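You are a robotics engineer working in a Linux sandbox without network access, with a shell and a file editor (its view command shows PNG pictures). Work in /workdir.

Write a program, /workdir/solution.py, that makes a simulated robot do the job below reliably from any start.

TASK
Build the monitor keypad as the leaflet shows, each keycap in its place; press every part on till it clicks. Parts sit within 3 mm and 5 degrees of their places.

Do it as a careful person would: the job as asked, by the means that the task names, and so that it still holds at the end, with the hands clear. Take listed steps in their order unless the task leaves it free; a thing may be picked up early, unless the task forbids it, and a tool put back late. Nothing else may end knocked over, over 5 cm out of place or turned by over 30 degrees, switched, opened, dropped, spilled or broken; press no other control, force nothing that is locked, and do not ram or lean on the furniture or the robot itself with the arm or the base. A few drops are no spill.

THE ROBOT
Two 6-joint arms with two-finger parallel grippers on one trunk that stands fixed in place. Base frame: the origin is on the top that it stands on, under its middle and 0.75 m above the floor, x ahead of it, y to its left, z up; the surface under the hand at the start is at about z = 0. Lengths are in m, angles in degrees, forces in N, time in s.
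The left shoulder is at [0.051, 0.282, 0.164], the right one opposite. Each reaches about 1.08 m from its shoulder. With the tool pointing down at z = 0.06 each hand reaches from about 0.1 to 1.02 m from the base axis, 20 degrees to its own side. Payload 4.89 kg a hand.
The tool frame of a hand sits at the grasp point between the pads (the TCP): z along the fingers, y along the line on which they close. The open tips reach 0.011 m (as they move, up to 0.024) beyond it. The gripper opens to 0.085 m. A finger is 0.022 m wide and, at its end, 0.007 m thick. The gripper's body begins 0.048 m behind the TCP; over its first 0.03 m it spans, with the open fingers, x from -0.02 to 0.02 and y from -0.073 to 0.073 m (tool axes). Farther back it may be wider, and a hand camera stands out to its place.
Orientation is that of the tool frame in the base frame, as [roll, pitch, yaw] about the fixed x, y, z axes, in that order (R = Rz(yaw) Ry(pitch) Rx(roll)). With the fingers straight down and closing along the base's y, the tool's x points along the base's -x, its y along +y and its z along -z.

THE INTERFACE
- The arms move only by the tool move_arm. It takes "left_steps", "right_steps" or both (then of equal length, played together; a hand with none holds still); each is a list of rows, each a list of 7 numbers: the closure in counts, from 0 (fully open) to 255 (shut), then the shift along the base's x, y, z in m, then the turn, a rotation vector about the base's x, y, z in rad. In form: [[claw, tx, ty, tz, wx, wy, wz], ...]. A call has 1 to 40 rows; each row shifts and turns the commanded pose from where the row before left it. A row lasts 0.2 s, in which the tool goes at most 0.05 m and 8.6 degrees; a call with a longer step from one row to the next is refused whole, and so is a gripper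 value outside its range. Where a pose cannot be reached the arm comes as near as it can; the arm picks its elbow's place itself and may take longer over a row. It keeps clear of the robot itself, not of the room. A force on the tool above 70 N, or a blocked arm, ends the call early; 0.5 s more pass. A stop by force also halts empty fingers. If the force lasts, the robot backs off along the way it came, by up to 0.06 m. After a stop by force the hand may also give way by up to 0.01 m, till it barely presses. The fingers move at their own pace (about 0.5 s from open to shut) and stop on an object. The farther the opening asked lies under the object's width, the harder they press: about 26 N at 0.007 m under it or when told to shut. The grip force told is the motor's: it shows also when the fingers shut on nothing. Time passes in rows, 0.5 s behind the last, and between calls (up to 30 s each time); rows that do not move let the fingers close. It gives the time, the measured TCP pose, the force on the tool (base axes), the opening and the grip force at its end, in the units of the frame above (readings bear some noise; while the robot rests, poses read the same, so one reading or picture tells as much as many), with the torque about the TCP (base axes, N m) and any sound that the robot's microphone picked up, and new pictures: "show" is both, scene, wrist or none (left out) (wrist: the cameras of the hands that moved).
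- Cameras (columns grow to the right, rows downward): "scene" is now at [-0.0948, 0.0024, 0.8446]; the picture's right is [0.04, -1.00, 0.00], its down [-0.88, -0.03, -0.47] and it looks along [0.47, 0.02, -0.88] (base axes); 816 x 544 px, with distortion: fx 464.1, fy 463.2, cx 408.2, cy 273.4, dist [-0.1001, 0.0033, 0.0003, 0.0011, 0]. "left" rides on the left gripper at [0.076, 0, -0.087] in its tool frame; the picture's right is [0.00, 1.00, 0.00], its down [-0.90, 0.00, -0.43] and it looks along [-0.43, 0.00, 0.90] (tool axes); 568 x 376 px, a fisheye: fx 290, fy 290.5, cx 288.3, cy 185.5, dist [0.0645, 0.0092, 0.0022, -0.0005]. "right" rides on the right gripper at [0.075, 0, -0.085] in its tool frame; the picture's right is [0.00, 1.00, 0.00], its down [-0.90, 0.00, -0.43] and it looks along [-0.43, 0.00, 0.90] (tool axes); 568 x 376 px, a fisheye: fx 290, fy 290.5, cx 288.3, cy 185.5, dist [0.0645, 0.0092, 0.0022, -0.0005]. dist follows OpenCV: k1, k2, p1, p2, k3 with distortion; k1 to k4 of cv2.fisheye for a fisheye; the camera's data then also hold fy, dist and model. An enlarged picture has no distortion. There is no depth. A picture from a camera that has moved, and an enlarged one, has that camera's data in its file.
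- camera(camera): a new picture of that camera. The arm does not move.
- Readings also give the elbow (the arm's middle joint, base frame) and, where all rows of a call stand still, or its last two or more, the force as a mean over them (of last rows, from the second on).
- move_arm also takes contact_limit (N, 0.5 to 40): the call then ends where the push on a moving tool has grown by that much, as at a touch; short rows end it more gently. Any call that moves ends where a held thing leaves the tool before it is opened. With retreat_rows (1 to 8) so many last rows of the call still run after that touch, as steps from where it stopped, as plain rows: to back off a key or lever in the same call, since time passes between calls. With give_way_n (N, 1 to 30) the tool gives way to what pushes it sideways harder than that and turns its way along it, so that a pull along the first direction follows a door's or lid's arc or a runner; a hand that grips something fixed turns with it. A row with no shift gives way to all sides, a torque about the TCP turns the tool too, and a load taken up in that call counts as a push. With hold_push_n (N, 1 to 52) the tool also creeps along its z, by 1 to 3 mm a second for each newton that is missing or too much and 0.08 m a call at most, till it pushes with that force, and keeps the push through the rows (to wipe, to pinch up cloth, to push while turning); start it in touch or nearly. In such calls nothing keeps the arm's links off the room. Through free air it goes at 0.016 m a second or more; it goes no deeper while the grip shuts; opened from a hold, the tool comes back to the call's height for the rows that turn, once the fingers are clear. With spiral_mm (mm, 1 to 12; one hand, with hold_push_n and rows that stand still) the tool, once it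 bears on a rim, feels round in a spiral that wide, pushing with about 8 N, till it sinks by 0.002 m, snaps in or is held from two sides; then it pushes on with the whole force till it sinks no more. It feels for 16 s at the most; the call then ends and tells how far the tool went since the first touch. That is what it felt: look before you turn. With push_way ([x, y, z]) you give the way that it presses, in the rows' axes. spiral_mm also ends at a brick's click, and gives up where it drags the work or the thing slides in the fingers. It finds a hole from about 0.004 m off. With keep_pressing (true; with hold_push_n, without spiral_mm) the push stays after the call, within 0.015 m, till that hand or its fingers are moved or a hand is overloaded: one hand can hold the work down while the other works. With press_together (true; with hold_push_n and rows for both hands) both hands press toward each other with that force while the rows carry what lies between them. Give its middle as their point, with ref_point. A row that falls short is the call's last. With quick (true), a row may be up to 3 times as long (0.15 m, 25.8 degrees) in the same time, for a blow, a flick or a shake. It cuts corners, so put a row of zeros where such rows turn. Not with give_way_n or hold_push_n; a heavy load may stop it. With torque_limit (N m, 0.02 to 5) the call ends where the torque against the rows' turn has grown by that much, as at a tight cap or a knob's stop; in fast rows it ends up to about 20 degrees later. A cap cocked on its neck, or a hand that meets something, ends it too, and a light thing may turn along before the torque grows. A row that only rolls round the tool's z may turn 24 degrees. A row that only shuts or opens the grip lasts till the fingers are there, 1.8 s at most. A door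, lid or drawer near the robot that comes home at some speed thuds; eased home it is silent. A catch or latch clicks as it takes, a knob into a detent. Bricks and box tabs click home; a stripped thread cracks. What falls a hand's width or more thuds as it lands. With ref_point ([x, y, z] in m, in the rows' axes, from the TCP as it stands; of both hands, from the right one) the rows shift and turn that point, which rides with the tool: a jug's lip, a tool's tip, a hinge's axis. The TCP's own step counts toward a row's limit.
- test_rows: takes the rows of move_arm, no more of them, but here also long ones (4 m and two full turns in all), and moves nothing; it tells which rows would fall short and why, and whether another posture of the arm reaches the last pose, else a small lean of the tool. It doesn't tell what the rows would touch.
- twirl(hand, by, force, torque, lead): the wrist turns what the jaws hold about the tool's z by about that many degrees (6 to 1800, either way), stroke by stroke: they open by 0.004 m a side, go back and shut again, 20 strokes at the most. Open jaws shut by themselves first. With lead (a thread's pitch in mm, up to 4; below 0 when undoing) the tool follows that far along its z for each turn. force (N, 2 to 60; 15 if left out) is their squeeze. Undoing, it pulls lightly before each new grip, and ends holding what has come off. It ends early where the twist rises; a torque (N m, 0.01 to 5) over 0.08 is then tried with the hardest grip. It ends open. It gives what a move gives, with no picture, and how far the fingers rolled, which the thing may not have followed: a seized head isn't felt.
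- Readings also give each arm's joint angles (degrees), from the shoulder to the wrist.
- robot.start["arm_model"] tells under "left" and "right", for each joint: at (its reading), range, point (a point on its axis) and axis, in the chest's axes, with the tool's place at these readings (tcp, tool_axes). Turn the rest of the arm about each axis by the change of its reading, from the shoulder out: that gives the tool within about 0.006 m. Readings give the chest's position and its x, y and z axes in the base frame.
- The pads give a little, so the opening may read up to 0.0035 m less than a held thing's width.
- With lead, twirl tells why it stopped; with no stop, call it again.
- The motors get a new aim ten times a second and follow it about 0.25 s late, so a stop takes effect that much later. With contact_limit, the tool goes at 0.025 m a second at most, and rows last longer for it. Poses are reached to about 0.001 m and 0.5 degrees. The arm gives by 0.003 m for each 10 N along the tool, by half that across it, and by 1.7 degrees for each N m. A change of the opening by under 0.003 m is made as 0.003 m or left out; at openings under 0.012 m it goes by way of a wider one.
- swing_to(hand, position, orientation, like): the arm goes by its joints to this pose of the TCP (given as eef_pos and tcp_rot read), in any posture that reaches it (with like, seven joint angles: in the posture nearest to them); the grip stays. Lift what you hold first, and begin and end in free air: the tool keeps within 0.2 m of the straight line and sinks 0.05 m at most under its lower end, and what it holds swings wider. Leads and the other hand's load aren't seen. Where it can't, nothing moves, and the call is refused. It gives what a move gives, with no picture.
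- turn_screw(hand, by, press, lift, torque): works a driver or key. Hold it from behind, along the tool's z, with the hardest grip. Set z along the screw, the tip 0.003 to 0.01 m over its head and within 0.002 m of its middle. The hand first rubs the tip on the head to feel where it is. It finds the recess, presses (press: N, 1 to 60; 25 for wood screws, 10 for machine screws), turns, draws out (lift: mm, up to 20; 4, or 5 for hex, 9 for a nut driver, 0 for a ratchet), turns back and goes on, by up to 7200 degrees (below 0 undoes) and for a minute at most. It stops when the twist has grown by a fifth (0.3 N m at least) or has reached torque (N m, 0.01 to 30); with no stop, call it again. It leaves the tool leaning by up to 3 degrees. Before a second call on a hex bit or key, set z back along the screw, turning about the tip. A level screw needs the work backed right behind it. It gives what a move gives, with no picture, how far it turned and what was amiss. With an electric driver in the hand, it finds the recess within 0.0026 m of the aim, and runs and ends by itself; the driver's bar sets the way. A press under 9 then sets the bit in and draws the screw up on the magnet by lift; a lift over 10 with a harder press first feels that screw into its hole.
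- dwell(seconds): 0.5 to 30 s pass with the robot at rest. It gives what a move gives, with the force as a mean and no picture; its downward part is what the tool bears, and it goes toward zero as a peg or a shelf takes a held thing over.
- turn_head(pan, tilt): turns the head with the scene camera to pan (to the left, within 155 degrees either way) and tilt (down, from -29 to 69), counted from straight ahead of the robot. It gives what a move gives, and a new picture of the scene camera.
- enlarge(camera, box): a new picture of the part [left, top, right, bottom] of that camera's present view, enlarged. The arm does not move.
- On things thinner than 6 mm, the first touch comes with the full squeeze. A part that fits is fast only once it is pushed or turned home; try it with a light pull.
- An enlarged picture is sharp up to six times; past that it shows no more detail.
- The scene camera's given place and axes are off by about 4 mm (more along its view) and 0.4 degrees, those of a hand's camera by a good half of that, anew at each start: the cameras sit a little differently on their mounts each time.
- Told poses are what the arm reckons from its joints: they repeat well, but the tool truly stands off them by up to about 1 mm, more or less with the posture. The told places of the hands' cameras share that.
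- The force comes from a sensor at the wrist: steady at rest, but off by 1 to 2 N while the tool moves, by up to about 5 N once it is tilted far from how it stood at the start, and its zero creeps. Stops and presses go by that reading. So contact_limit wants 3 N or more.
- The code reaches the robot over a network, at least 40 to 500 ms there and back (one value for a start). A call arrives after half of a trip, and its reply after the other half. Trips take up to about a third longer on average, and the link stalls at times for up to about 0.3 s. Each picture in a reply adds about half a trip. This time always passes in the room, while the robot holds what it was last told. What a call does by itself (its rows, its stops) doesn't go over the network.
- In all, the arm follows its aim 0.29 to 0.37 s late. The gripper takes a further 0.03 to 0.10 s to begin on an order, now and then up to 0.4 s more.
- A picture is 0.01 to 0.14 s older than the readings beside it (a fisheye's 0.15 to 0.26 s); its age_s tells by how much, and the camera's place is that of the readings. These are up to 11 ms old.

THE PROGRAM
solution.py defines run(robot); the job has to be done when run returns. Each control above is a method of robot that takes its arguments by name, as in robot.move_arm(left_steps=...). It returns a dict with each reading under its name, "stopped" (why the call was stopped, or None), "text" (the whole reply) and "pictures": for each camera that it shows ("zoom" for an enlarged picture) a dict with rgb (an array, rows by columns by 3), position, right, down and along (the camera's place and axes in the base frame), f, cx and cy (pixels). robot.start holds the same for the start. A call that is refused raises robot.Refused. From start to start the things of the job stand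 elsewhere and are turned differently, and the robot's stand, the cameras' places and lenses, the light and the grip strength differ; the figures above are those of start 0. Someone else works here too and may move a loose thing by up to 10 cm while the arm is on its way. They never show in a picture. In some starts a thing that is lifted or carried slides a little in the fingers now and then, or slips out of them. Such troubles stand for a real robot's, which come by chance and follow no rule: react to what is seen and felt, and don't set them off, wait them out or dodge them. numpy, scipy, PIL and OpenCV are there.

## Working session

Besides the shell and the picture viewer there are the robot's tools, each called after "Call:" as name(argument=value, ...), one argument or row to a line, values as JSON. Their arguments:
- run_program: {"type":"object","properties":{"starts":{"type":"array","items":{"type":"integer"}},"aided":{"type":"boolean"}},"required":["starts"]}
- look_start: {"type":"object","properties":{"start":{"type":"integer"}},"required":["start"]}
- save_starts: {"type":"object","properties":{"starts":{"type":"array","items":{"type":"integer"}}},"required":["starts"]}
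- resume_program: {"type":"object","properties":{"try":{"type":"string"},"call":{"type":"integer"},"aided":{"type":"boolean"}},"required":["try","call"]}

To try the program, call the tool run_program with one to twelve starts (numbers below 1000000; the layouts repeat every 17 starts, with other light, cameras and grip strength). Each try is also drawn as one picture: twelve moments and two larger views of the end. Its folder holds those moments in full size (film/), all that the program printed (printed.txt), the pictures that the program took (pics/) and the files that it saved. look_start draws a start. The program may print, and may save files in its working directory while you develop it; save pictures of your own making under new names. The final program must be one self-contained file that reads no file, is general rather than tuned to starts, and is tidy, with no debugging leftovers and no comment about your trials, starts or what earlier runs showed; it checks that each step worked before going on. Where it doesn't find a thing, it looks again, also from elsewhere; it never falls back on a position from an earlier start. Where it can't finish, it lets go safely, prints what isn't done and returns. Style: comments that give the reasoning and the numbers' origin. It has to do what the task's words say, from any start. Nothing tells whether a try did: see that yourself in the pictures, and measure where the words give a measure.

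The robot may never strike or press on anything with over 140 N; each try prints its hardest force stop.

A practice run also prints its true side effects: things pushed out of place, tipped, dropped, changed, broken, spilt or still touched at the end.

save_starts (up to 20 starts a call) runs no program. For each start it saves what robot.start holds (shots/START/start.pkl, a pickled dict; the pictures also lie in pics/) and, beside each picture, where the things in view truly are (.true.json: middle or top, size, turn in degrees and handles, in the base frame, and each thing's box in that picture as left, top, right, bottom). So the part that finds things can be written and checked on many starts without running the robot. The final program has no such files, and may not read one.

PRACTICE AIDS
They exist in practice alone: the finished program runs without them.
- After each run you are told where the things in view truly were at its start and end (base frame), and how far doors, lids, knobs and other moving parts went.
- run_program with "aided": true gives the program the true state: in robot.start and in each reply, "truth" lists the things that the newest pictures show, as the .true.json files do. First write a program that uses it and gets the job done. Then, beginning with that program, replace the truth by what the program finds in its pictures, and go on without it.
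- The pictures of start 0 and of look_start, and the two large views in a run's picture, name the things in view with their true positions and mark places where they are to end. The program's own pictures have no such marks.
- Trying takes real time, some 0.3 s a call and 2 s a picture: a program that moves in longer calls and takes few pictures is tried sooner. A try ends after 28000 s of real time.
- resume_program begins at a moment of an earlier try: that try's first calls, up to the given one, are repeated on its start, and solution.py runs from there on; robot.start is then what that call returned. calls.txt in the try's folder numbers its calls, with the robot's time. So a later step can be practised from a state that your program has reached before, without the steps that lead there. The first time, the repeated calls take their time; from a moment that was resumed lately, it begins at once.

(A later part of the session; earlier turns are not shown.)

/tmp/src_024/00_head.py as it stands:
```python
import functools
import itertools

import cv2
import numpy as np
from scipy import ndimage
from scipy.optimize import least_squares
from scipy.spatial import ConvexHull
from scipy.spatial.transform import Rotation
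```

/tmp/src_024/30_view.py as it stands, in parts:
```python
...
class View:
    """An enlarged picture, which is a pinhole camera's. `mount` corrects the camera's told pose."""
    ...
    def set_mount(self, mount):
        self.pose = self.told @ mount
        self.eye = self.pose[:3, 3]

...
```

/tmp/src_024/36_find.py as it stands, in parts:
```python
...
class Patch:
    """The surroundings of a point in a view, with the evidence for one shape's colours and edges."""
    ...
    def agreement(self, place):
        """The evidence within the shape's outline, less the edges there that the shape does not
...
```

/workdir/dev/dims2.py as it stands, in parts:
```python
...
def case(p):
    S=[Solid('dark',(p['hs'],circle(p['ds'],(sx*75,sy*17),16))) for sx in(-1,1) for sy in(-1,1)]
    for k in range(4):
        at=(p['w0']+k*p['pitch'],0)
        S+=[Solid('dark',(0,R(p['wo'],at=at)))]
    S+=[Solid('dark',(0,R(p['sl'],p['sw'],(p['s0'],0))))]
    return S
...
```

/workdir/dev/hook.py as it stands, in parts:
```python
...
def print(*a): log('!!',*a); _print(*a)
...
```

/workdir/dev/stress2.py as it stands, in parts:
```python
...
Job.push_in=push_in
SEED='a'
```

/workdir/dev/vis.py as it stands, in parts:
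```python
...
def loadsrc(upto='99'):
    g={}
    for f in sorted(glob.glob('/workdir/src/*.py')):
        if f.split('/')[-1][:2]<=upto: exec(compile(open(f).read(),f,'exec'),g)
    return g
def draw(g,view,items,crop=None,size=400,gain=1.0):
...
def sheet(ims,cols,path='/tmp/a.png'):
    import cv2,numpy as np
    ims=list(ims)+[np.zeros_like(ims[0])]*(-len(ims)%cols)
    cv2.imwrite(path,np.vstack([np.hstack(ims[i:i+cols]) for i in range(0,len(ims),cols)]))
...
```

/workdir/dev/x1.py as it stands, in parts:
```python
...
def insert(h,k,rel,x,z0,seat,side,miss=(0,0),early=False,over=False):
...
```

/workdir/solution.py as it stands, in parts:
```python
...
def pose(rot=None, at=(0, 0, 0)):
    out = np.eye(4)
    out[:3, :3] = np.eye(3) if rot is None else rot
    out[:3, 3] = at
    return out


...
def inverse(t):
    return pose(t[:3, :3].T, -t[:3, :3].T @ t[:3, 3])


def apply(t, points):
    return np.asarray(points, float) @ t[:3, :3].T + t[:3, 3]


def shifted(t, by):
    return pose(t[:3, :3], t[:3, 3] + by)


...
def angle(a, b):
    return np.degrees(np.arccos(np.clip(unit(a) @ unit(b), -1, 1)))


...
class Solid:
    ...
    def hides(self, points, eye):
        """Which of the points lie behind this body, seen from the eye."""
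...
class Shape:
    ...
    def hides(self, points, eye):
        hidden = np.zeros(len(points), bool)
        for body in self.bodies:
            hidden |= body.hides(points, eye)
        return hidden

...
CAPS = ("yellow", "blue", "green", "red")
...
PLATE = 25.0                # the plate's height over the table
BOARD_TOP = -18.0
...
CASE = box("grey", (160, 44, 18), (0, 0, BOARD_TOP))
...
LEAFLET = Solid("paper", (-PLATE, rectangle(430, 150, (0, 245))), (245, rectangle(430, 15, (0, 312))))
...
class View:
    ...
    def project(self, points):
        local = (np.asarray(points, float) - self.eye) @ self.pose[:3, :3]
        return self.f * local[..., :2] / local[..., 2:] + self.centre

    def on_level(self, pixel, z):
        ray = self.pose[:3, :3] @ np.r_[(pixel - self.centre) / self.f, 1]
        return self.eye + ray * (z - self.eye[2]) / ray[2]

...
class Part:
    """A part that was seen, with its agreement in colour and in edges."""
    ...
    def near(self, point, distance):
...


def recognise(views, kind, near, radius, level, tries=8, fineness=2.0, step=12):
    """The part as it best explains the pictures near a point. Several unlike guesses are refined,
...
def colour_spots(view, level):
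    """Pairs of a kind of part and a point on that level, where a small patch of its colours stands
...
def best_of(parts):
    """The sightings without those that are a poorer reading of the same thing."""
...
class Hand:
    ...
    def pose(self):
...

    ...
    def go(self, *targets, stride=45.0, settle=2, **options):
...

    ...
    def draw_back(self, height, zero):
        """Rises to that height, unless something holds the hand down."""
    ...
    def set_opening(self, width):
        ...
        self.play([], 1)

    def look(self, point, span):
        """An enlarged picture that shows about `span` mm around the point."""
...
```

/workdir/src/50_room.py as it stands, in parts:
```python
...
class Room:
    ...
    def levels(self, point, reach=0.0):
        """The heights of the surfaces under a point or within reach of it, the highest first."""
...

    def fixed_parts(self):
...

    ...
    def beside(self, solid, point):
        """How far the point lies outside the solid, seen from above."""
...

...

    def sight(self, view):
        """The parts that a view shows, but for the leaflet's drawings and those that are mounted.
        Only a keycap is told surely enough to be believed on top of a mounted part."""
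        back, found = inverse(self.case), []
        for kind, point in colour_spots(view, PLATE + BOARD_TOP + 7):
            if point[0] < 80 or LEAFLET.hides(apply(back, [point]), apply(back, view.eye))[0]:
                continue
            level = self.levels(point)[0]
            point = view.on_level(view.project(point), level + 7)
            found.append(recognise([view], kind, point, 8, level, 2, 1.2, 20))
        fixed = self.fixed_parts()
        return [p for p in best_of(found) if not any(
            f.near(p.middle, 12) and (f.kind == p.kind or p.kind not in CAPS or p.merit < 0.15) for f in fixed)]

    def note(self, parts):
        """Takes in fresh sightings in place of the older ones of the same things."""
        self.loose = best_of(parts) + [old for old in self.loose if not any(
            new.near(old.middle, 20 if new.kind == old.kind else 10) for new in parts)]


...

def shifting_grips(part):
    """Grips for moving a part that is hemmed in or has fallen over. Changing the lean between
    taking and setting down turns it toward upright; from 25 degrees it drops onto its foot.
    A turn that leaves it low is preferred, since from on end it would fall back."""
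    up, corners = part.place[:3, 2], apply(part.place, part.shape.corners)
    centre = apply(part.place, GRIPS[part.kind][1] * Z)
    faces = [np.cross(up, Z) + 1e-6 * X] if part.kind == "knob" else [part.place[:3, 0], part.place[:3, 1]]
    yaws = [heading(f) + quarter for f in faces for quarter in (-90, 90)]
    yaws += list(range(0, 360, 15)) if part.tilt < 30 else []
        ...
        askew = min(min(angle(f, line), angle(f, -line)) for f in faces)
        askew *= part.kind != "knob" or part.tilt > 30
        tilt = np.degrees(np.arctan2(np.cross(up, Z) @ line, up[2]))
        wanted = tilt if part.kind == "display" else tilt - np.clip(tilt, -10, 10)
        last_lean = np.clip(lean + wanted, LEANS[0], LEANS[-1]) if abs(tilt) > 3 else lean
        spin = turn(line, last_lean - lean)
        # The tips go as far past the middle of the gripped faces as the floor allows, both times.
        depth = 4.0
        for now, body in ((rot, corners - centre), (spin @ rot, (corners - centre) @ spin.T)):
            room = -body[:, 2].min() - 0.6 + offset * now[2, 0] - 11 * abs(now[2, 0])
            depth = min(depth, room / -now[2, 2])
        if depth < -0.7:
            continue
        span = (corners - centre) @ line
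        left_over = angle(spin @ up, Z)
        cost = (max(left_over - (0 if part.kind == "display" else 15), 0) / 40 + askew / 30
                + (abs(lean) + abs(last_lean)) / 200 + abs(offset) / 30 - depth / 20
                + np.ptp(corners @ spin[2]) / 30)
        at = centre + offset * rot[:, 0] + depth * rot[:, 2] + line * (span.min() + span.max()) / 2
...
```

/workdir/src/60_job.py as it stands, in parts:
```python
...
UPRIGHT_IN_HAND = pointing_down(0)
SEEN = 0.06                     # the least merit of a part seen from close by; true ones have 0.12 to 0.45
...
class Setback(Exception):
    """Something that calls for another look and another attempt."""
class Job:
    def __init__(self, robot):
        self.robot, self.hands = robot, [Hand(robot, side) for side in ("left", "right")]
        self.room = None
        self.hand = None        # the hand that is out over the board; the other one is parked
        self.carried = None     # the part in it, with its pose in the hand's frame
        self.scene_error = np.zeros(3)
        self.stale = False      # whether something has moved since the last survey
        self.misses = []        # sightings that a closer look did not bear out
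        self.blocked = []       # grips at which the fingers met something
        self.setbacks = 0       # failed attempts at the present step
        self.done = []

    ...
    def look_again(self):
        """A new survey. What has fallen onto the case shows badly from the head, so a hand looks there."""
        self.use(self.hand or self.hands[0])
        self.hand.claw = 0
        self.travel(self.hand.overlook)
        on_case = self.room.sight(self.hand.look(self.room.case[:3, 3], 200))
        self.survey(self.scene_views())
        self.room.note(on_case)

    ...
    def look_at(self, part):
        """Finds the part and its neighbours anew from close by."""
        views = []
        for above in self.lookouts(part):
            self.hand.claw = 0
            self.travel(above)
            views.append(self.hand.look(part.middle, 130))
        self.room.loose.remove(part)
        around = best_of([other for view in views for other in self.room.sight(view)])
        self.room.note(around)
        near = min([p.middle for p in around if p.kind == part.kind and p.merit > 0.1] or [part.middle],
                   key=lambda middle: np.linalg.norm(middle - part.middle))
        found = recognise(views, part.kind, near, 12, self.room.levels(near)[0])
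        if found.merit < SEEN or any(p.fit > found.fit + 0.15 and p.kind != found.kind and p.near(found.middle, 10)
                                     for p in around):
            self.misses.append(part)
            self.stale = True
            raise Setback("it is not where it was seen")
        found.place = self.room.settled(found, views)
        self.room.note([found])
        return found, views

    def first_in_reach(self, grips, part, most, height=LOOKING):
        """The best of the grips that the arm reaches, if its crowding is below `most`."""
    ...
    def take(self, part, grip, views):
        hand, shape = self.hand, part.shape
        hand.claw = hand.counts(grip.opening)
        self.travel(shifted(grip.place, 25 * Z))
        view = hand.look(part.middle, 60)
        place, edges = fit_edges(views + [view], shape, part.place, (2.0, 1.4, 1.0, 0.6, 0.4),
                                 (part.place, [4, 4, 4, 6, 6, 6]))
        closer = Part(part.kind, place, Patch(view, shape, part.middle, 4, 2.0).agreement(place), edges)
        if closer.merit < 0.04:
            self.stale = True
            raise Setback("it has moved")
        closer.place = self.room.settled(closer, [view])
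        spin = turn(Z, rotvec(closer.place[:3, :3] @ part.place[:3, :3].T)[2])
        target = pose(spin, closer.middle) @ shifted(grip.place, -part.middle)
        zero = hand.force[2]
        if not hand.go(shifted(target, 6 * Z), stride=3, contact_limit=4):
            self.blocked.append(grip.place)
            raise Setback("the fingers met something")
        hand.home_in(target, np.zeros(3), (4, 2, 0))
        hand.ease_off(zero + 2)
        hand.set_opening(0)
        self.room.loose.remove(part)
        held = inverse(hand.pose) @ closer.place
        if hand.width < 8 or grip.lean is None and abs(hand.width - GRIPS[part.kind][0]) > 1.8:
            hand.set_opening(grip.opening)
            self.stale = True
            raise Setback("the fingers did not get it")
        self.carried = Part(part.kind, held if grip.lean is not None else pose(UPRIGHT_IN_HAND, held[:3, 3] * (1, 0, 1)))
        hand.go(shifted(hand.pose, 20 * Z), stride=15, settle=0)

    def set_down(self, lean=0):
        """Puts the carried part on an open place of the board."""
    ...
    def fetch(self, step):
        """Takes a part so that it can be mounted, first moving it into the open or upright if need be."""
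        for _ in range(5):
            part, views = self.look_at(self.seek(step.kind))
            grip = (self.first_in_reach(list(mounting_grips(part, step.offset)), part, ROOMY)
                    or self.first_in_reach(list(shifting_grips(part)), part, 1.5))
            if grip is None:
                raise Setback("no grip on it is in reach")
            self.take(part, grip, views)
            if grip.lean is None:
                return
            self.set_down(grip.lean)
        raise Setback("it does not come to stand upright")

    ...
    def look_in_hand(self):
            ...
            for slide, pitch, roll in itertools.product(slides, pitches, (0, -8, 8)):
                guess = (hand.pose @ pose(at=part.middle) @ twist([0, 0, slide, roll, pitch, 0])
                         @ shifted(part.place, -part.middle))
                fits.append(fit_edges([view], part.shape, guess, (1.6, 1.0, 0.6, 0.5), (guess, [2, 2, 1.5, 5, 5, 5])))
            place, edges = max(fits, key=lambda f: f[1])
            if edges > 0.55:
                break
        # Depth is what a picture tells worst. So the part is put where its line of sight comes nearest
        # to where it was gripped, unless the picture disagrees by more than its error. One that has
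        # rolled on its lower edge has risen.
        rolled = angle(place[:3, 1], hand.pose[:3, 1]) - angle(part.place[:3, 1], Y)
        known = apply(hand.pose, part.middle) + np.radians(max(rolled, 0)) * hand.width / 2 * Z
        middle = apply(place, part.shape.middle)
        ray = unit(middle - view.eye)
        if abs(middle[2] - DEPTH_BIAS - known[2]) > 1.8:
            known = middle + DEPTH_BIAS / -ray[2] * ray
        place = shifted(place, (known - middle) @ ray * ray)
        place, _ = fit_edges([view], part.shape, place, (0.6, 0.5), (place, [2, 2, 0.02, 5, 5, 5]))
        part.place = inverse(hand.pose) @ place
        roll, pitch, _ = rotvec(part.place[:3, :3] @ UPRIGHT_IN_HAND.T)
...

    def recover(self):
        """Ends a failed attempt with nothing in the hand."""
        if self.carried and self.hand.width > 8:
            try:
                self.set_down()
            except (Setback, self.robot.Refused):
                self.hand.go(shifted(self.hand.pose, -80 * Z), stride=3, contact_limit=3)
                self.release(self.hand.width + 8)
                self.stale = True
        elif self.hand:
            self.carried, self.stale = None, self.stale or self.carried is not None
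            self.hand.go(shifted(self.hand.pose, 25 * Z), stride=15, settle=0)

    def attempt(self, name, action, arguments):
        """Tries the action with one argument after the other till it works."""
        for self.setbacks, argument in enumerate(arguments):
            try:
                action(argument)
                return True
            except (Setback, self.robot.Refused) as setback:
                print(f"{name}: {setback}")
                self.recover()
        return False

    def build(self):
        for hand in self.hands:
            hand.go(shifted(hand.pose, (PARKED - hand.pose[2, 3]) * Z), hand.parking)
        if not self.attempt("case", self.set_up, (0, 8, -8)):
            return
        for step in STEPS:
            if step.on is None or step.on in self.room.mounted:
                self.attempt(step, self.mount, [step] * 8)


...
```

Call:
resume_program(
  try="025_start16",
  call=747,
  aided=true,
)

```text
start 16: the program ran to its end; ended at 1602 s after 87 calls; force stops 0; side effects: none; picture: runs/030_start16/film.png
truly, at the start (base frame, m): black key switch middle [0.351, 0.281, 0.015], turned 64.0 degrees; black key switch middle [0.365, 0.114, 0.015], turned -2.0 degrees; black key switch middle [0.322, 0.132, 0.015], turned 112.0 degrees; black key switch middle [0.407, 0.109, 0.015], turned -88.0 degrees; yellow keycap middle [0.364, -0.225, 0.012], turned -66.0 degrees; blue keycap middle [0.44, -0.134, 0.012], turned 34.0 degrees; green keycap middle [0.395, -0.283, 0.012], turned 169.0 degrees; red keycap middle [0.37, -0.152, 0.012], turned 80.0 degrees; blue display module middle [0.231, 0.189, 0.015], turned -11.0 degrees; black volume knob middle [0.314, -0.278, 0.015], turned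 176.0 degrees; leaflet middle [0.646, -0.005, 0.133], turned -90.0 degrees; bezel clips carton middle [0.688, 0.345, 0.021], turned -96.0 degrees; yellow cloth middle [0.404, 0.422, 0.022], its own corners [[0.294, 0.391, 0.001], [0.418, 0.385, 0.001], [0.448, 0.502, 0.001], [0.375, 0.368, 0.022]], 18% lying open; feet carton middle [0.688, -0.435, 0.025], turned -83.0 degrees; hinges carton middle [0.678, 0.465, 0.026], turned -93.0 degrees; grey keypad case middle [0.378, -0.005, 0.022], turned -90.0 degrees
truly, at the end (base frame, m): black key switch middle [0.379, -0.022, 0.028], turned -90.0 degrees; black key switch middle [0.379, -0.041, 0.028], turned -179.0 degrees; yellow keycap middle [0.379, 0.016, 0.036], turned 0.0 degrees; blue keycap middle [0.379, -0.003, 0.036], turned 91.0 degrees; green keycap middle [0.397, -0.285, 0.012], turned 170.0 degrees; red keycap middle [0.37, -0.152, 0.012], turned 80.0 degrees; blue display module middle [0.379, 0.05, 0.027], turned 90.0 degrees; black volume knob middle [0.314, -0.278, 0.015], turned 176.0 degrees; grey keypad case middle [0.379, -0.006, 0.022], turned -90.0 degrees; green kit board middle [0.378, -0.005, 0.008], turned -90.0 degrees; feet carton middle [0.688, -0.435, 0.025], turned -83.0 degrees; yellow cloth middle [0.404, 0.422, 0.022], its own corners [[0.294, 0.391, 0.001], [0.418, 0.385, 0.001], [0.448, 0.502, 0.001], [0.375, 0.368, 0.022]], 18% lying open; leaflet middle [0.646, -0.005, 0.133], turned -90.0 degrees; ribbons carton middle [0.668, -0.555, 0.025], turned -88.0 degrees; bezel clips carton middle [0.688, 0.345, 0.021], turned -96.0 degrees; hinges carton middle [0.678, 0.465, 0.026], turned -93.0 degrees
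[{'name': 'green keycap', 'centre': [0.395, -0.283, 0.012], 'size': [0.018, 0.018, 0.01], 'yaw': 169.0, 'tilt': 0, 'foot_top_z': [0.007, 0.017]}]
shut z 8.3 f0 0.0 f [ 0.4 -0.8 -0.1] w 17.9 grip 38 None [0.395, -0.284, 0.013] 3 [0.008, 0.019]
7 under z 8.2 f0 -0.3 f [-0.1 -0.9 -0.5] w 17.9 grip 38 None [0.395, -0.284, 0.013] 3 [0.008, 0.019]
2 under z 8.4 f0 -0.3 f [-0.1 -0.7 -0.2] w 17.9 grip 18 None [0.395, -0.284, 0.012] 0 [0.007, 0.017]
shut z 7.4 f0 2.2 f [-0.3  0.   0.3] w 17.9 grip 38 None [0.395, -0.283, 0.013] 3 [0.007, 0.018]
7 under z 7.4 f0 1.9 f [-0.3 -0.9  2.9] w 17.9 grip 38 None [0.395, -0.284, 0.014] 4 [0.008, 0.019]
2 under z 7.4 f0 3.3 f [-1.  -1.4  2.8] w 17.9 grip 17 None [0.395, -0.284, 0.014] 7 [0.009, 0.02]
shut z 7.4 f0 2.6 f [ 0.  -0.8  0.3] w 17.9 grip 38 None [0.395, -0.284, 0.014] 4 [0.008, 0.019]
7 under z 7.4 f0 3.2 f [-0.2 -1.2  3.4] w 18.5 grip 38 None [0.396, -0.284, 0.013] 3 [0.007, 0.018]
2 under z 7.4 f0 3.1 f [-1.8 -1.1  4.1] w 17.9 grip 18 None [0.396, -0.284, 0.013] 2 [0.008, 0.018]
shut z 7.7 f0 3.5 f [-0.7 -2.2  4.2] w 17.9 grip 38 None [0.396, -0.284, 0.013] 5 [0.007, 0.018]
7 under z 7.7 f0 0.3 f [-0.2 -0.6  0.1] w 17.9 grip 38 None [0.396, -0.284, 0.012] 0 [0.007, 0.017]
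2 under z 7.6 f0 0.4 f [-0.9 -0.7 -0.4] w 17.9 grip 18 None [0.396, -0.284, 0.012] 0 [0.007, 0.017]
shut z 7.4 f0 3.6 f [-0.8 -1.   4.3] w 17.9 grip 38 None [0.396, -0.284, 0.013] 4 [0.007, 0.018]
7 under z 7.5 f0 3.6 f [-1.  -1.4  3.4] w 18.5 grip 38 None [0.396, -0.284, 0.014] 8 [0.008, 0.02]
2 under z 7.6 f0 -0.8 f [ 0.1 -1.1  0.4] w 18.5 grip 18 None [0.397, -0.284, 0.014] 4 [0.008, 0.019]
shut z 7.7 f0 0.2 f [0.5 0.2 0.4] w 17.9 grip 37 None [0.397, -0.284, 0.012] 0 [0.007, 0.017]
7 under z 7.7 f0 -0.3 f [ 0.6 -0.3  0.2] w 17.9 grip 37 None [0.397, -0.284, 0.012] 0 [0.007, 0.017]
2 under z 7.7 f0 0.2 f [ 0.4 -0.8  1.6] w 17.9 grip 18 None [0.397, -0.284, 0.012] 0 [0.007, 0.017]
shut z 7.7 f0 -0.3 f [ 0.8 -1.  -0.3] w 18.5 grip 38 None [0.397, -0.284, 0.013] 5 [0.008, 0.019]
7 under z 7.7 f0 -0.2 f [ 0.2 -0.8 -0.3] w 18.5 grip 38 None [0.397, -0.284, 0.014] 6 [0.008, 0.02]
2 under z 7.7 f0 0.1 f [ 0.2 -1.1 -0.6] w 18.5 grip 18 None [0.397, -0.284, 0.014] 7 [0.008, 0.02]
```

```bash
cd /workdir; python3 - <<'E'
p='src/60_job.py'; s=open(p).read()
def rep(a,b):
    global s
    assert s.count(a)==1,(s.count(a),a)
    s=s.replace(a,b)
rep('''        on_case = self.room.sight(self.hand.look(self.room.case[:3, 3], 200))
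''','''        view = self.hand.look(self.room.case[:3, 3], 200)
        on_case = self.room.sight(view) + self.room.in_wells(view)
''')
rep('''        near = min([p.middle for p in around if p.kind == part.kind and p.merit > 0.1] or [part.middle],
                   key=lambda middle: np.linalg.norm(middle - part.middle))
        found = recognise(views, part.kind, near, 12, self.room.levels(near)[0])
        if found.merit < SEEN or any(p.fit > found.fit + 0.15 and p.kind != found.kind and p.near(found.middle, 10)
                                     for p in around):
''','''        near = next((p for p in around if p.kind == part.kind and p.merit > 0.1 and p.near(part.middle, 25)), part).middle
        found = recognise(views, part.kind, near, 12, self.room.levels(near)[0])
        rivals = [p for p in around if p.kind != found.kind and p.fit > found.fit + 0.15 and p.near(found.middle, 10)]
        if found.merit < SEEN or rivals or self.room.is_mounted(found):
''')
rep('''        if closer.merit < 0.04:
            self.stale = True
''','''        # Glare may spoil the colours from here; then the edges alone have to do.
        if closer.merit < 0.04 and edges < 0.5:
            self.blocked.append(grip.place)
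            self.stale = True
''')
rep("self.blocked = []       # grips at which the fingers met something","self.blocked = []       # grips that have failed")
rep('''        self.carried = Part(part.kind, held if grip.lean is not None else pose(UPRIGHT_IN_HAND, held[:3, 3] * (1, 0, 1)))
''','''        if self.room.beside(CASE, part.middle) == 0 and not hand.draw_back(hand.pose[2, 3] + 6, zero):
            hand.set_opening(grip.opening)
            self.blocked.append(grip.place)
            self.stale = True
            raise Setback("it is caught in the case")
        self.carried = Part(part.kind, held if grip.lean is not None else pose(UPRIGHT_IN_HAND, held[:3, 3] * (1, 0, 1)))
''')
rep("self.first_in_reach(list(shifting_grips(part)), part, 1.5))","self.first_in_reach(list(shifting_grips(part, self.room.levels(part.middle)[0])), part, 1.5))")
rep('''        # to where it was gripped, unless the picture disagrees by more than its error. One that has
        # rolled on its lower edge has risen.
''','''        # to where it was gripped, unless the picture disagrees by more than its error. A part that
        # rolls between the pads climbs them, by about its width times the angle.
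''')
rep("np.radians(max(rolled, 0)) * hand.width / 2 * Z","np.radians(max(rolled, 0)) * hand.width * Z")
a=s.index('    def recover(self):'); b=s.index('    def attempt(self')
s=s[:a]+'''    def recover(self):
        """Ends a failed attempt with nothing in the hand."""
        hand = self.hand
        if self.carried and hand.width > 8:
            with contextlib.suppress(Setback, self.robot.Refused):
                self.set_down()
        if self.carried and hand.width > 8:
            hand.go(shifted(hand.pose, -80 * Z), stride=3, contact_limit=3)
            hand.set_opening(hand.width + 8)
        if self.carried:
            self.carried, self.stale = None, True
        if hand:
            hand.go(shifted(hand.pose, 25 * Z), stride=15, settle=0)

'''+s[b:]
rep("[step] * 8","[step] * 10")
open(p,'w').write(s)

p='src/00_head.py'; s=open(p).read(); s='import contextlib\n'+s; open(p,'w').write(s)

p='src/50_room.py'; s=open(p).read()
a=s.index('    def sight(self, view):'); b=s.index('    def note(self')
s=s[:a]+'''    def is_mounted(self, part):
        """Whether this is a sighting of a mounted part. Only a keycap is told surely enough to be
        believed on top of one."""
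        return any(f.near(part.middle, 12) and (f.kind == part.kind or part.kind not in CAPS or part.merit < 0.15)
                   for f in self.fixed_parts())

    def sight(self, view):
        """The parts that a view shows, but for the leaflet's drawings and those that are mounted."""
        back, found = inverse(self.case), []
        for kind, point in colour_spots(view, PLATE + BOARD_TOP + 7):
            if point[0] < 80 or LEAFLET.hides(apply(back, [point]), apply(back, view.eye))[0]:
                continue
            level = self.levels(point)[0]
            point = view.on_level(view.project(point), level + 7)
            found.append(recognise([view], kind, point, 8, level, 2, 1.2, 20))
        return [part for part in best_of(found) if not self.is_mounted(part)]

    def in_wells(self, view):
        """Switches that have fallen into a well, where their colour merges with their neighbours'.
        An empty well fits a switch by 0.2 or less, a taken one by 0.6 or more."""
        found = [recognise([view], "switch", apply(self.case, (step.x, 0, 6)), 6, self.case[2, 3] - 2.5, 4, 1.6, 15)
                 for step in SWITCH_STEPS if step not in self.mounted]
        return [Part("switch", part.place) for part in found if part.fit > 0.45 and not self.is_mounted(part)]

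'''+s[b:]
rep('''def shifting_grips(part):''','''def shifting_grips(part, floor):''')
rep('''        for now, body in ((rot, corners - centre), (spin @ rot, (corners - centre) @ spin.T)):
            room = -body[:, 2].min() - 0.6 + offset * now[2, 0] - 11 * abs(now[2, 0])
''','''        for now, below in ((rot, max(corners[:, 2].min(), floor) - centre[2]), (spin @ rot, ((corners - centre) @ spin[2]).min())):
            room = -below - 0.6 + offset * now[2, 0] - 11 * abs(now[2, 0])
''')
open(p,'w').write(s)
E
sed -i "s/SEED='a'/SEED='a'/" dev/stress2.py; cat src/*.py dev/hook.py dev/stress2.py > solution.py; python3 -c "import solution"
```

```text
(no output)
```

Call:
run_program(
  starts=[1,3,5,7],
  aided=true,
)

```text
start 1: the program ran to its end; ended at 2961 s after 1526 calls; force stops 0; side effects: none; picture: runs/031_start1/film.png
truly, at the start (base frame, m): black key switch middle [0.414, 0.246, 0.015], turned 111.0 degrees; black key switch middle [0.379, -0.062, 0.015], turned 45.0 degrees; black key switch middle [0.249, -0.1, 0.015], turned 103.0 degrees; black key switch middle [0.446, -0.065, 0.015], turned -100.0 degrees; yellow keycap middle [0.248, -0.268, 0.012], turned -16.0 degrees; blue keycap middle [0.283, 0.061, 0.012], turned 158.0 degrees; green keycap middle [0.413, -0.314, 0.012], turned 135.0 degrees; red keycap middle [0.337, -0.205, 0.012], turned 149.0 degrees; blue display module middle [0.249, 0.012, 0.015], turned 54.0 degrees; black volume knob middle [0.287, -0.297, 0.015], turned -71.0 degrees; leaflet middle [0.596, -0.055, 0.133], turned -90.0 degrees; bezel clips carton middle [0.638, 0.295, 0.021], turned -96.0 degrees; grey keypad case middle [0.328, -0.055, 0.022], turned -90.0 degrees; green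 kit board middle [0.328, -0.055, 0.008], turned -90.0 degrees; feet carton middle [0.638, -0.485, 0.025], turned -83.0 degrees; hinges carton middle [0.628, 0.415, 0.026], turned -93.0 degrees
truly, at the end (base frame, m): black key switch middle [0.329, -0.091, 0.026], turned 90.0 degrees; black key switch middle [0.329, -0.069, 0.028], turned 0.0 degrees; black key switch middle [0.329, -0.052, 0.026], turned 180.0 degrees; black key switch middle [0.328, -0.033, 0.028], turned -103.0 degrees; yellow keycap middle [0.248, -0.268, 0.012], turned -16.0 degrees; blue keycap middle [0.329, -0.052, 0.036], turned 90.0 degrees; green keycap middle [0.413, -0.314, 0.012], turned 135.0 degrees; red keycap middle [0.329, -0.091, 0.036], turned 1.0 degrees; blue display module middle [0.329, 0.001, 0.027], turned -90.0 degrees; black volume knob middle [0.328, -0.118, 0.035], turned -15.0 degrees; yellow cloth middle [0.354, 0.372, 0.022], its own corners [[0.244, 0.341, 0.001], [0.368, 0.335, 0.001], [0.398, 0.453, 0.001], [0.325, 0.318, 0.022]], 18% lying open; hinges carton middle [0.628, 0.415, 0.026], turned -93.0 degrees; bezel clips carton middle [0.638, 0.295, 0.021], turned -96.0 degrees; feet carton middle [0.638, -0.485, 0.025], turned -83.0 degrees; leaflet middle [0.596, -0.055, 0.133], turned -90.0 degrees; ribbons carton middle [0.618, -0.605, 0.025], turned -88.0 degrees
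switch at key 1: dropped on purpose
switch at key 1: it is not where it was seen
switch at key 1: it is not where it was seen
switch at key 1: its place is not free
switch at key 1: it has moved
switch at key 1: its place is not free
switch at key 1: its place is not free
switch at key 1: its place is not free
switch at key 1: its place is not free
switch at key 1: its place is not free
switch at key 2: dropped on purpose
switch at key 3: dropped on purpose
switch at key 3: it is not where it was seen
switch at key 3: it is not where it was seen
switch at key 3: it is not where it was seen
switch at key 3: it is not where it was seen
switch at key 3: stopped on the way: stopped in row 13 (left hand): the held thing left the tool; the commanded pose is now the measured one
switch at key 3: its place is not free
switch at key 3: stopped on the way: stopped in row 19 (left hand): the held thing left the tool; the commanded pose is now the measured one
switch at key 3: its place is not free
switch at key 3: its place is not free
display: dropped on purpose
blue keycap at key 2: dropped on purpose
red keycap at key 4: dropped on purpose
knob: dropped on purpose
Not done: switch at key 1, switch at key 3, yellow keycap at key 1, green keycap at key 3
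cpu 570 s

start 3: the program ran to its end; ended at 1782 s after 973 calls; force stops 0; side effects: none; picture: runs/031_start3/film.png
truly, at the start (base frame, m): black key switch middle [0.374, 0.305, 0.015], turned 159.0 degrees; black key switch middle [0.515, 0.185, 0.015], turned 1.0 degrees; black key switch middle [0.294, -0.089, 0.015], turned 164.0 degrees; black key switch middle [0.521, -0.055, 0.015], turned -13.0 degrees; yellow keycap middle [0.377, -0.263, 0.012], turned 95.0 degrees; blue keycap middle [0.464, 0.051, 0.012], turned -160.0 degrees; green keycap middle [0.435, -0.308, 0.012], turned -138.0 degrees; red keycap middle [0.477, -0.198, 0.012], turned 89.0 degrees; blue display module middle [0.278, 0.031, 0.015], turned 81.0 degrees; black volume knob middle [0.331, -0.258, 0.015], turned 164.0 degrees; leaflet middle [0.646, -0.005, 0.133], turned -90.0 degrees; feet carton middle [0.688, -0.435, 0.025], turned -83.0 degrees; ribbons carton middle [0.668, -0.555, 0.025], turned -88.0 degrees; bezel clips carton middle [0.688, 0.345, 0.021], turned -96.0 degrees; grey keypad case middle [0.378, -0.005, 0.022], turned -90.0 degrees; green kit board middle [0.378, -0.005, 0.008], turned -90.0 degrees
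truly, at the end (base frame, m): black key switch middle [0.378, -0.022, 0.026], turned -90.0 degrees; black key switch middle [0.378, -0.003, 0.027], turned -90.0 degrees; black key switch middle [0.378, 0.016, 0.026], turned 0.0 degrees; black key switch middle [0.378, -0.041, 0.027], turned -90.0 degrees; yellow keycap middle [0.378, 0.016, 0.035], turned 0.0 degrees; blue keycap middle [0.378, -0.003, 0.036], turned 0.0 degrees; green keycap middle [0.379, -0.022, 0.036], turned -180.0 degrees; red keycap middle [0.378, -0.041, 0.036], turned -180.0 degrees; blue display module middle [0.378, 0.05, 0.027], turned 91.0 degrees; black volume knob middle [0.379, -0.069, 0.035], turned -117.0 degrees; yellow cloth middle [0.404, 0.422, 0.022], its own corners [[0.294, 0.391, 0.001], [0.418, 0.385, 0.001], [0.448, 0.502, 0.001], [0.375, 0.368, 0.022]], 18% lying open; bezel clips carton middle [0.688, 0.345, 0.021], turned -96.0 degrees; feet carton middle [0.688, -0.435, 0.025], turned -83.0 degrees; hinges carton middle [0.678, 0.465, 0.026], turned -93.0 degrees; ribbons carton middle [0.668, -0.555, 0.025], turned -88.0 degrees
switch at key 1: dropped on purpose
switch at key 2: dropped on purpose
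switch at key 3: dropped on purpose
display: dropped on purpose
yellow keycap at key 1: dropped on purpose
blue keycap at key 2: dropped on purpose
blue keycap at key 2: it is not where it was seen
green keycap at key 3: dropped on purpose
red keycap at key 4: dropped on purpose
knob: dropped on purpose
The keypad is built.
cpu 221 s

start 5: the program ran to its end; ended at 2351 s after 1130 calls; force stops 0; side effects: none; picture: runs/031_start5/film.png
truly, at the start (base frame, m): black key switch middle [0.332, 0.36, 0.015], turned 130.0 degrees; black key switch middle [0.408, 0.039, 0.015], turned 177.0 degrees; black key switch middle [0.28, -0.013, 0.015], turned -26.0 degrees; black key switch middle [0.381, 0.109, 0.015], turned -2.0 degrees; yellow keycap middle [0.278, -0.271, 0.012], turned -173.0 degrees; blue keycap middle [0.314, -0.072, 0.012], turned -173.0 degrees; green keycap middle [0.344, -0.196, 0.012], turned 37.0 degrees; red keycap middle [0.422, -0.106, 0.012], turned -174.0 degrees; blue display module middle [0.206, 0.005, 0.015], turned 29.0 degrees; black volume knob middle [0.291, -0.222, 0.015], turned -59.0 degrees; leaflet middle [0.596, 0.045, 0.133], turned -90.0 degrees; feet carton middle [0.638, -0.385, 0.025], turned -83.0 degrees; ribbons carton middle [0.618, -0.505, 0.025], turned -88.0 degrees; grey keypad case middle [0.328, 0.045, 0.022], turned -90.0 degrees; bezel clips carton middle [0.638, 0.395, 0.021], turned -96.0 degrees; green kit board middle [0.328, 0.045, 0.008], turned -90.0 degrees
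truly, at the end (base frame, m): black key switch middle [0.329, 0.01, 0.026], turned -180.0 degrees; black key switch middle [0.329, 0.028, 0.028], turned -180.0 degrees; black key switch middle [0.329, 0.068, 0.026], turned -90.0 degrees; black key switch middle [0.329, 0.049, 0.026], turned -90.0 degrees; yellow keycap middle [0.329, 0.068, 0.035], turned 180.0 degrees; blue keycap middle [0.329, 0.049, 0.036], turned -90.0 degrees; green keycap middle [0.344, -0.196, 0.012], turned 37.0 degrees; red keycap middle [0.329, 0.01, 0.035], turned 90.0 degrees; blue display module middle [0.329, 0.102, 0.027], turned -90.0 degrees; black volume knob middle [0.329, -0.017, 0.035], turned 9.0 degrees; yellow cloth middle [0.354, 0.472, 0.022], its own corners [[0.244, 0.441, 0.001], [0.368, 0.435, 0.001], [0.398, 0.552, 0.001], [0.325, 0.418, 0.022]], 18% lying open; feet carton middle [0.638, -0.385, 0.025], turned -83.0 degrees; bezel clips carton middle [0.638, 0.395, 0.021], turned -96.0 degrees; ribbons carton middle [0.618, -0.505, 0.025], turned -88.0 degrees; hinges carton middle [0.628, 0.515, 0.026], turned -93.0 degrees; leaflet middle [0.596, 0.045, 0.133], turned -90.0 degrees
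switch at key 1: dropped on purpose
switch at key 2: dropped on purpose
switch at key 3: dropped on purpose
switch at key 3: it is not where it was seen
switch at key 3: it is not where it was seen
switch at key 3: it is not where it was seen
switch at key 3: its place is not free
switch at key 3: its place is not free
switch at key 3: its place is not free
switch at key 3: its place is not free
switch at key 3: its place is not free
switch at key 3: its place is not free
display: dropped on purpose
yellow keycap at key 1: dropped on purpose
blue keycap at key 2: dropped on purpose
red keycap at key 4: dropped on purpose
red keycap at key 4: it is not where it was seen
knob: dropped on purpose
Not done: switch at key 3, green keycap at key 3
cpu 419 s

start 7: the program ran to its end; ended at 2469 s after 1219 calls; force stops 0; side effects: none; picture: runs/031_start7/film.png
truly, at the start (base frame, m): black key switch middle [0.474, 0.258, 0.015], turned -155.0 degrees; black key switch middle [0.498, -0.019, 0.015], turned 57.0 degrees; black key switch middle [0.32, 0.145, 0.015], turned 134.0 degrees; black key switch middle [0.526, -0.057, 0.015], turned 81.0 degrees; yellow keycap middle [0.371, -0.312, 0.012], turned 93.0 degrees; blue keycap middle [0.458, -0.157, 0.012], turned -149.0 degrees; green keycap middle [0.485, -0.3, 0.012], turned 87.0 degrees; red keycap middle [0.43, 0.127, 0.012], turned 42.0 degrees; blue display module middle [0.261, 0.003, 0.015], turned -109.0 degrees; black volume knob middle [0.325, -0.238, 0.015], turned -103.0 degrees; leaflet middle [0.646, -0.005, 0.133], turned -90.0 degrees; grey keypad case middle [0.378, -0.005, 0.022], turned -90.0 degrees; green kit board middle [0.378, -0.005, 0.008], turned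 -90.0 degrees; bezel clips carton middle [0.688, 0.345, 0.021], turned -96.0 degrees; feet carton middle [0.688, -0.435, 0.025], turned -83.0 degrees; yellow cloth middle [0.404, 0.422, 0.022], its own corners [[0.294, 0.391, 0.001], [0.417, 0.385, 0.001], [0.448, 0.503, 0.001], [0.375, 0.368, 0.022]], 18% lying open
truly, at the end (base frame, m): black key switch middle [0.379, -0.002, 0.026], turned 90.0 degrees; black key switch middle [0.379, -0.04, 0.027], turned 0.0 degrees; black key switch middle [0.377, -0.022, 0.029], turned -49.0 degrees; black key switch middle [0.379, 0.017, 0.026], turned -90.0 degrees; yellow keycap middle [0.379, 0.017, 0.035], turned -90.0 degrees; blue keycap middle [0.379, -0.002, 0.036], turned 0.0 degrees; green keycap middle [0.485, -0.3, 0.012], turned 87.0 degrees; red keycap middle [0.379, -0.04, 0.036], turned -90.0 degrees; blue display module middle [0.379, 0.051, 0.027], turned 90.0 degrees; black volume knob middle [0.379, -0.068, 0.035], turned 106.0 degrees; yellow cloth middle [0.404, 0.422, 0.022], its own corners [[0.294, 0.391, 0.001], [0.417, 0.385, 0.001], [0.448, 0.503, 0.001], [0.375, 0.368, 0.022]], 18% lying open; bezel clips carton middle [0.688, 0.345, 0.021], turned -96.0 degrees; hinges carton middle [0.678, 0.465, 0.026], turned -93.0 degrees; feet carton middle [0.688, -0.435, 0.025], turned -83.0 degrees; ribbons carton middle [0.668, -0.555, 0.025], turned -88.0 degrees
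switch at key 1: dropped on purpose
switch at key 2: dropped on purpose
switch at key 2: it is not where it was seen
switch at key 2: it is not where it was seen
switch at key 3: it is not where it was seen
switch at key 3: dropped on purpose
switch at key 3: its place is not free
switch at key 3: its place is not free
switch at key 3: its place is not free
switch at key 3: its place is not free
switch at key 3: its place is not free
switch at key 3: its place is not free
switch at key 3: its place is not free
switch at key 3: its place is not free
display: dropped on purpose
yellow keycap at key 1: dropped on purpose
blue keycap at key 2: dropped on purpose
red keycap at key 4: dropped on purpose
knob: dropped on purpose
Not done: switch at key 3, green keycap at key 3
cpu 383 s
```

```bash
cd /workdir; for r in 1 5 7; do echo "#### $r"; awk '/^== /{on=($2=="switch")} on' runs/031_start$r/log.txt | grep -v '^survey\|STOP\|push\|in hand\|took w\|set down' | cut -c1-150 | head -62; done
```

```text
#### 1
== switch at key 1 picture 12
   left sees switch [446.4 -65.9  15.5] tilt 0 fit 1.25 merit 0.23 off [-5. -1.]
   dropped at spread 4
!! switch at key 1: dropped on purpose
== switch at key 1 picture 15
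   after the look at the case: sw(326,-33,32)0.52 sw(379,-63,15)0.18
!! switch at key 1: it is not where it was seen
== switch at key 1 picture 24
   after the look at the case: sw(325,-32,31)0.52 sw(379,-62,14)0.22
!! switch at key 1: it is not where it was seen
== switch at key 1 picture 33
   after the look at the case: sw(324,-32,31)0.52 sw(378,-62,14)0.22
   right sees switch [ 248.5 -100.4   14.5] tilt 0 fit 1.45 merit 0.27 off [0.2 0. ]
!! switch at key 1: its place is not free
== switch at key 1 picture 43
   after the look at the case: sw(325,-32,31)0.52 sw(379,-62,15)0.22
   left sees switch [414.7 245.8  15.5] tilt 0 fit 1.09 merit 0.19 off [-3.9 -0.8]
!! switch at key 1: it has moved
== switch at key 1 picture 53
   after the look at the case: sw(326,-32,32)0.52 sw(379,-63,15)0.20
   right sees switch [ 257.2 -165.    14.5] tilt 0 fit 1.39 merit 0.27 off [-6.7  0.8]
!! switch at key 1: its place is not free
== switch at key 1 picture 63
   after the look at the case: sw(325,-32,31)0.52 sw(379,-62,15)0.23
   left sees switch [452.4 207.2  15.5] tilt 0 fit 1.40 merit 0.25 off [-4.5 -0.7]
!! switch at key 1: its place is not free
== switch at key 1 picture 73
   after the look at the case: sw(326,-32,32)0.52 sw(379,-62,16)0.18
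   right sees switch [ 257.2 -165.    14.5] tilt 0 fit 1.41 merit 0.27 off [-6.4  0.9]
!! switch at key 1: its place is not free
== switch at key 1 picture 83
   after the look at the case: sw(325,-32,30)0.52 sw(379,-62,15)0.21
   right sees switch [ 258.1 -165.3   14.5] tilt 0 fit 1.33 merit 0.30 off [-7.1  1.2]
!! switch at key 1: its place is not free
== switch at key 1 picture 93
   after the look at the case: sw(325,-32,31)0.52 sw(379,-62,15)0.23
   right sees switch [ 258.1 -165.9   14.5] tilt 0 fit 1.30 merit 0.25 off [-7.1  1.4]
!! switch at key 1: its place is not free
== switch at key 2 picture 103
   after the look at the case: sw(327,-36,29)0.52 sw(379,-62,14)0.23
   right sees switch [ 258.2 -165.    14.5] tilt 0 fit 1.45 merit 0.27 off [-7.1  1.2]
   dropped at spread 4
!! switch at key 2: dropped on purpose
== switch at key 2 picture 113
   after the look at the case: sw(327,-31,30)0.52 sw(327,-58,33)0.52 sw(378,-62,15)0.21
   right sees switch [327.4 -57.5  29.6] tilt 43 fit 1.35 merit 0.21 off [0.7 0.2]
   shifting grip: yaw 88 lean 0 -> 33 cost 0.98 crowd 0.00 open 22
   right sees switch [ 260.2 -163.9   14.5] tilt 0 fit 1.22 merit 0.27 off [2.7 1.2]
   inspect [0.  0.1 0.9] [-1.   0.7  0.1] fit 1.71 merit 0.36
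== switch at key 3 picture 129
   right sees switch [378.7 -62.1  14.5] tilt 0 fit 1.58 merit 0.29 off [ 0.3 -0.1]
   shifting grip: yaw 15 lean 0 -> 0 cost 1.57 crowd 0.00 open 28
   right sees switch [ 258.  -165.    14.5] tilt 0 fit 1.42 merit 0.32 off [0.5 0. ]
   dropped at spread 12
!! switch at key 3: dropped on purpose
== switch at key 3 picture 135
   after the look at the case: sw(327,-36,29)0.52 sw(326,-68,31)0.52
!! switch at key 3: it is not where it was seen
== switch at key 3 picture 144
   after the look at the case: sw(327,-35,29)0.52 sw(327,-68,31)0.52
!! switch at key 3: it is not where it was seen
== switch at key 3 picture 153
#### 5
== switch at key 1 picture 12
   left sees switch [280.1 -13.1  14.9] tilt 0 fit 1.44 merit 0.28 off [-4.8 -0.1]
   shifting grip: yaw -15 lean 0 -> 0 cost 1.05 crowd 0.00 open 24
   left sees switch [261.3 153.9  14.9] tilt 0 fit 1.26 merit 0.32 off [ 3.  -1.4]
   dropped at spread 4
!! switch at key 1: dropped on purpose
== switch at key 1 picture 18
   after the look at the case: sw(328,65,32)0.52 sw(326,119,33)0.07
   left sees switch [328.5  65.5  29.2] tilt 17 fit 1.48 merit 0.24 off [0.6 0. ]
   shifting grip: yaw -90 lean 0 -> -7 cost 0.54 crowd 0.72 open 22
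   left sees switch [256.5 156.1  14.9] tilt 0 fit 1.20 merit 0.26 off [-1.8  0.9]
   inspect [-0.1 -0.1 -0. ] [-0.3 -1.9 -0. ] fit 1.78 merit 0.38
== switch at key 2 picture 34
   left sees switch [381.1 109.1  14.9] tilt 0 fit 1.22 merit 0.28 off [0.1 0.2]
   dropped at spread 1
!! switch at key 2: dropped on purpose
== switch at key 2 picture 37
   after the look at the case: sw(334,43,32)0.52
   left sees switch [335.9  42.2  32.9] tilt 0 fit 1.49 merit 0.25 off [ 2.2 -0.6]
   inspect [-0.4 -0.2  0.5] [0.5 1.9 0.2] fit 1.78 merit 0.41
== switch at key 3 picture 50
   left sees switch [408.   39.1  14.9] tilt 0 fit 1.22 merit 0.26 off [-0.4 -0.4]
   dropped at spread 1
!! switch at key 3: dropped on purpose
== switch at key 3 picture 53
   after the look at the case: sw(327,29,29)0.52
!! switch at key 3: it is not where it was seen
== switch at key 3 picture 62
   after the look at the case: sw(327,29,29)0.52
!! switch at key 3: it is not where it was seen
== switch at key 3 picture 71
   after the look at the case: sw(327,28,29)0.52 sw(325,118,35)0.10
!! switch at key 3: it is not where it was seen
== switch at key 3 picture 80
   after the look at the case: sw(327,28,28)0.52 sw(326,118,35)0.06
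   left sees switch [331.9 360.3  14.9] tilt 0 fit 0.93 merit 0.18 off [-3.7 -1.3]
!! switch at key 3: its place is not free
== switch at key 3 picture 90
   after the look at the case: sw(327,28,29)0.52 sw(326,118,36)0.07
   left sees switch [256.5 155.3  14.9] tilt 0 fit 1.43 merit 0.27 off [-4.4 -0.7]
!! switch at key 3: its place is not free
== switch at key 3 picture 100
   after the look at the case: sw(327,28,30)0.52 sw(327,118,35)0.05
   left sees switch [258.3 155.8  14.9] tilt 0 fit 1.50 merit 0.27 off [-4.1 -0.4]
!! switch at key 3: its place is not free
== switch at key 3 picture 110
   after the look at the case: sw(327,28,30)0.52 sw(326,118,35)0.05
   left sees switch [257.7 154.9  14.9] tilt 0 fit 1.27 merit 0.29 off [-4.  -0.7]
!! switch at key 3: its place is not free
== switch at key 3 picture 120
   after the look at the case: sw(327,28,31)0.52
   left sees switch [257.6 156.   14.9] tilt 0 fit 1.16 merit 0.25 off [-4.1 -0.6]
!! switch at key 3: its place is not free
== switch at key 3 picture 130
   after the look at the case: sw(327,28,31)0.52
   left sees switch [257.5 155.4  14.9] tilt 0 fit 0.98 merit 0.17 off [-4.2 -0.6]
!! switch at key 3: its place is not free
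== switch at key 4 picture 140
   after the look at the case: sw(327,28,31)0.52
   left sees switch [257.5 155.   14.9] tilt 0 fit 1.21 merit 0.31 off [-4.1 -0.4]
   inspect [-0.1 -0.5 -0.2] [0.  0.3 0.2] fit 1.73 merit 0.33
#### 7
== switch at key 1 picture 12
   left sees switch [526.2 -56.8  14.7] tilt 0 fit 1.50 merit 0.19 off [-3.3  0.5]
   dropped at spread 4
!! switch at key 1: dropped on purpose
== switch at key 1 picture 15
   after the look at the case: sw(375,20,32)0.52
   left sees switch [374.4  19.8  32.7] tilt 0 fit 1.39 merit 0.17 off [-0.6 -0.5]
   inspect [0.  0.5 1.4] [ 0.7  0.2 -0.4] fit 1.75 merit 0.35
== switch at key 2 picture 28
   left sees switch [320.1 145.1  14.7] tilt 0 fit 1.12 merit 0.22 off [-4.4 -0.9]
   dropped at spread 4
!! switch at key 2: dropped on purpose
== switch at key 2 picture 31
   after the look at the case: sw(376,-25,29)0.52
!! switch at key 2: it is not where it was seen
== switch at key 2 picture 40
   after the look at the case: sw(376,-25,29)0.52
!! switch at key 2: it is not where it was seen
== switch at key 2 picture 49
   after the look at the case: sw(376,-24,29)0.52
   left sees switch [473.8 258.4  14.7] tilt 0 fit 1.53 merit 0.24 off [-5.5  0.1]
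   inspect [-0.   0.5  0.3] [-0.7  0.3  0.3] fit 1.80 merit 0.39
== switch at key 3 picture 62
!! switch at key 3: it is not where it was seen
== switch at key 3 picture 64
   after the look at the case: sw(375,-22,30)0.52
   right sees switch [498.3 -19.   14.4] tilt 0 fit 1.03 merit 0.18 off [ 0.2 -0.1]
   dropped at spread 12
!! switch at key 3: dropped on purpose
== switch at key 3 picture 74
   after the look at the case: sw(376,-22,30)0.52 sw(330,-20,14)0.14
   right sees switch [330.3 -19.6  14.6] tilt 81 fit 0.85 merit 0.14 off [-0.2  0.8]
   shifting grip: yaw -1 lean -12 -> 10 cost 5.05 crowd 0.00 open 24
   right sees switch [ 305.8 -135.1   14.2] tilt 90 fit 0.92 merit 0.17 off [-1.6 -0.8]
   shifting grip: yaw -61 lean -25 -> 45 cost 1.01 crowd 0.00 open 22
   right sees switch [ 311.3 -131.8   14.4] tilt 0 fit 0.93 merit 0.14 off [3.9 2.5]
!! switch at key 3: its place is not free
== switch at key 3 picture 90
   after the look at the case: sw(376,-21,30)0.52
   right sees switch [ 307.5 -133.6   14.4] tilt 0 fit 1.15 merit 0.23 off [-2.8 -0.3]
!! switch at key 3: its place is not free
== switch at key 3 picture 100
   after the look at the case: sw(376,-22,29)0.52
   right sees switch [ 307.2 -134.5   14.4] tilt 0 fit 0.93 merit 0.18 off [-2.9 -0.5]
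!! switch at key 3: its place is not free
== switch at key 3 picture 110
   after the look at the case: sw(376,-22,31)0.52
   right sees switch [ 306.8 -134.3   14.4] tilt 0 fit 1.22 merit 0.25 off [-3.1 -0.2]
!! switch at key 3: its place is not free
== switch at key 3 picture 120
   after the look at the case: sw(376,-22,31)0.52
   right sees switch [ 307.4 -134.6   14.4] tilt 0 fit 1.15 merit 0.29 off [-3.1 -0.5]
!! switch at key 3: its place is not free
== switch at key 3 picture 130
   after the look at the case: sw(376,-22,31)0.52
   right sees switch [ 306.7 -134.8   14.4] tilt 0 fit 1.27 merit 0.29 off [-2.9 -0.3]
!! switch at key 3: its place is not free
== switch at key 3 picture 140
   after the look at the case: sw(376,-22,31)0.52
   right sees switch [ 307.7 -134.3   14.4] tilt 0 fit 1.05 merit 0.22 off [-2.8 -0.3]
!! switch at key 3: its place is not free
== switch at key 3 picture 150
```

```bash
cd /workdir; cat > dev/t5.py <<'E'
import sys,re,time; sys.path.insert(0,'/workdir/dev')
from vis import *
g=loadsrc('59'); globals().update(g)
def mkview(p):
    rgb=cv2.imdecode(p['rgb'],1); t=p['told']
    v=View(dict(rgb=rgb,right=t[:3,0],down=t[:3,1],along=t[:3,2],position=t[:3,3]/1000,f=p['f'],cx=p['c'][0],cy=p['c'][1]))
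    v.set_mount(inverse(v.told)@p['pose']); v.board=p['board']; return v
np.set_printoptions(precision=1,suppress=True)
CASES=[('031_start1',22,(326,-33,32)),('031_start1',31,(325,-32,31)),('031_start1',142,(326,-68,31)),('031_start5',60,(327,29,29)),('031_start7',38,(376,-25,29)),('031_start7',62,(376,-24,29))]
ims=[]
for run,i,near in CASES:
    L=pickle.load(open('runs/'+run+'/log.pkl','rb')); near=np.array(near,float)
    vs=[mkview(L[k][1]) for k in (i,i+1)]
    p=recognise(vs,'switch',near,12,25.)
    print(run,i,p.middle,'merit %.2f fit %.2f tilt %.0f'%(p.merit,p.fit,p.tilt),'agree',[round(Patch(v,p.shape,p.middle,4,2.0).agreement(p.place),2) for v in vs])
    for v in vs: ims+=[draw(g,v,[],(near,22),330),draw(g,v,[(p.shape,p.place)],(near,22),330)]
sheet(ims,4)
E
python3 dev/t5.py
```

```text
031_start1 22 [325.7 -31.9  30.8] merit 0.00 fit 0.79 tilt 25 agree [np.float64(0.63), np.float64(0.51)]
031_start1 31 [325.5 -32.3  30.5] merit 0.02 fit 0.95 tilt 37 agree [np.float64(0.51), np.float64(0.82)]
031_start1 142 [327.6 -54.5  27.1] merit 0.00 fit 0.78 tilt 25 agree [np.float64(0.63), np.float64(0.47)]
031_start5 60 [327.3  43.5  30.2] merit 0.00 fit 0.76 tilt 49 agree [np.float64(0.54), np.float64(0.57)]
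031_start7 38 [377.  -23.5  28.6] merit 0.03 fit 0.78 tilt 114 agree [np.float64(0.4), np.float64(0.58)]
031_start7 62 [375.8 -21.   28.8] merit 0.00 fit 0.58 tilt 108 agree [np.float64(0.51), np.float64(0.24)]
```

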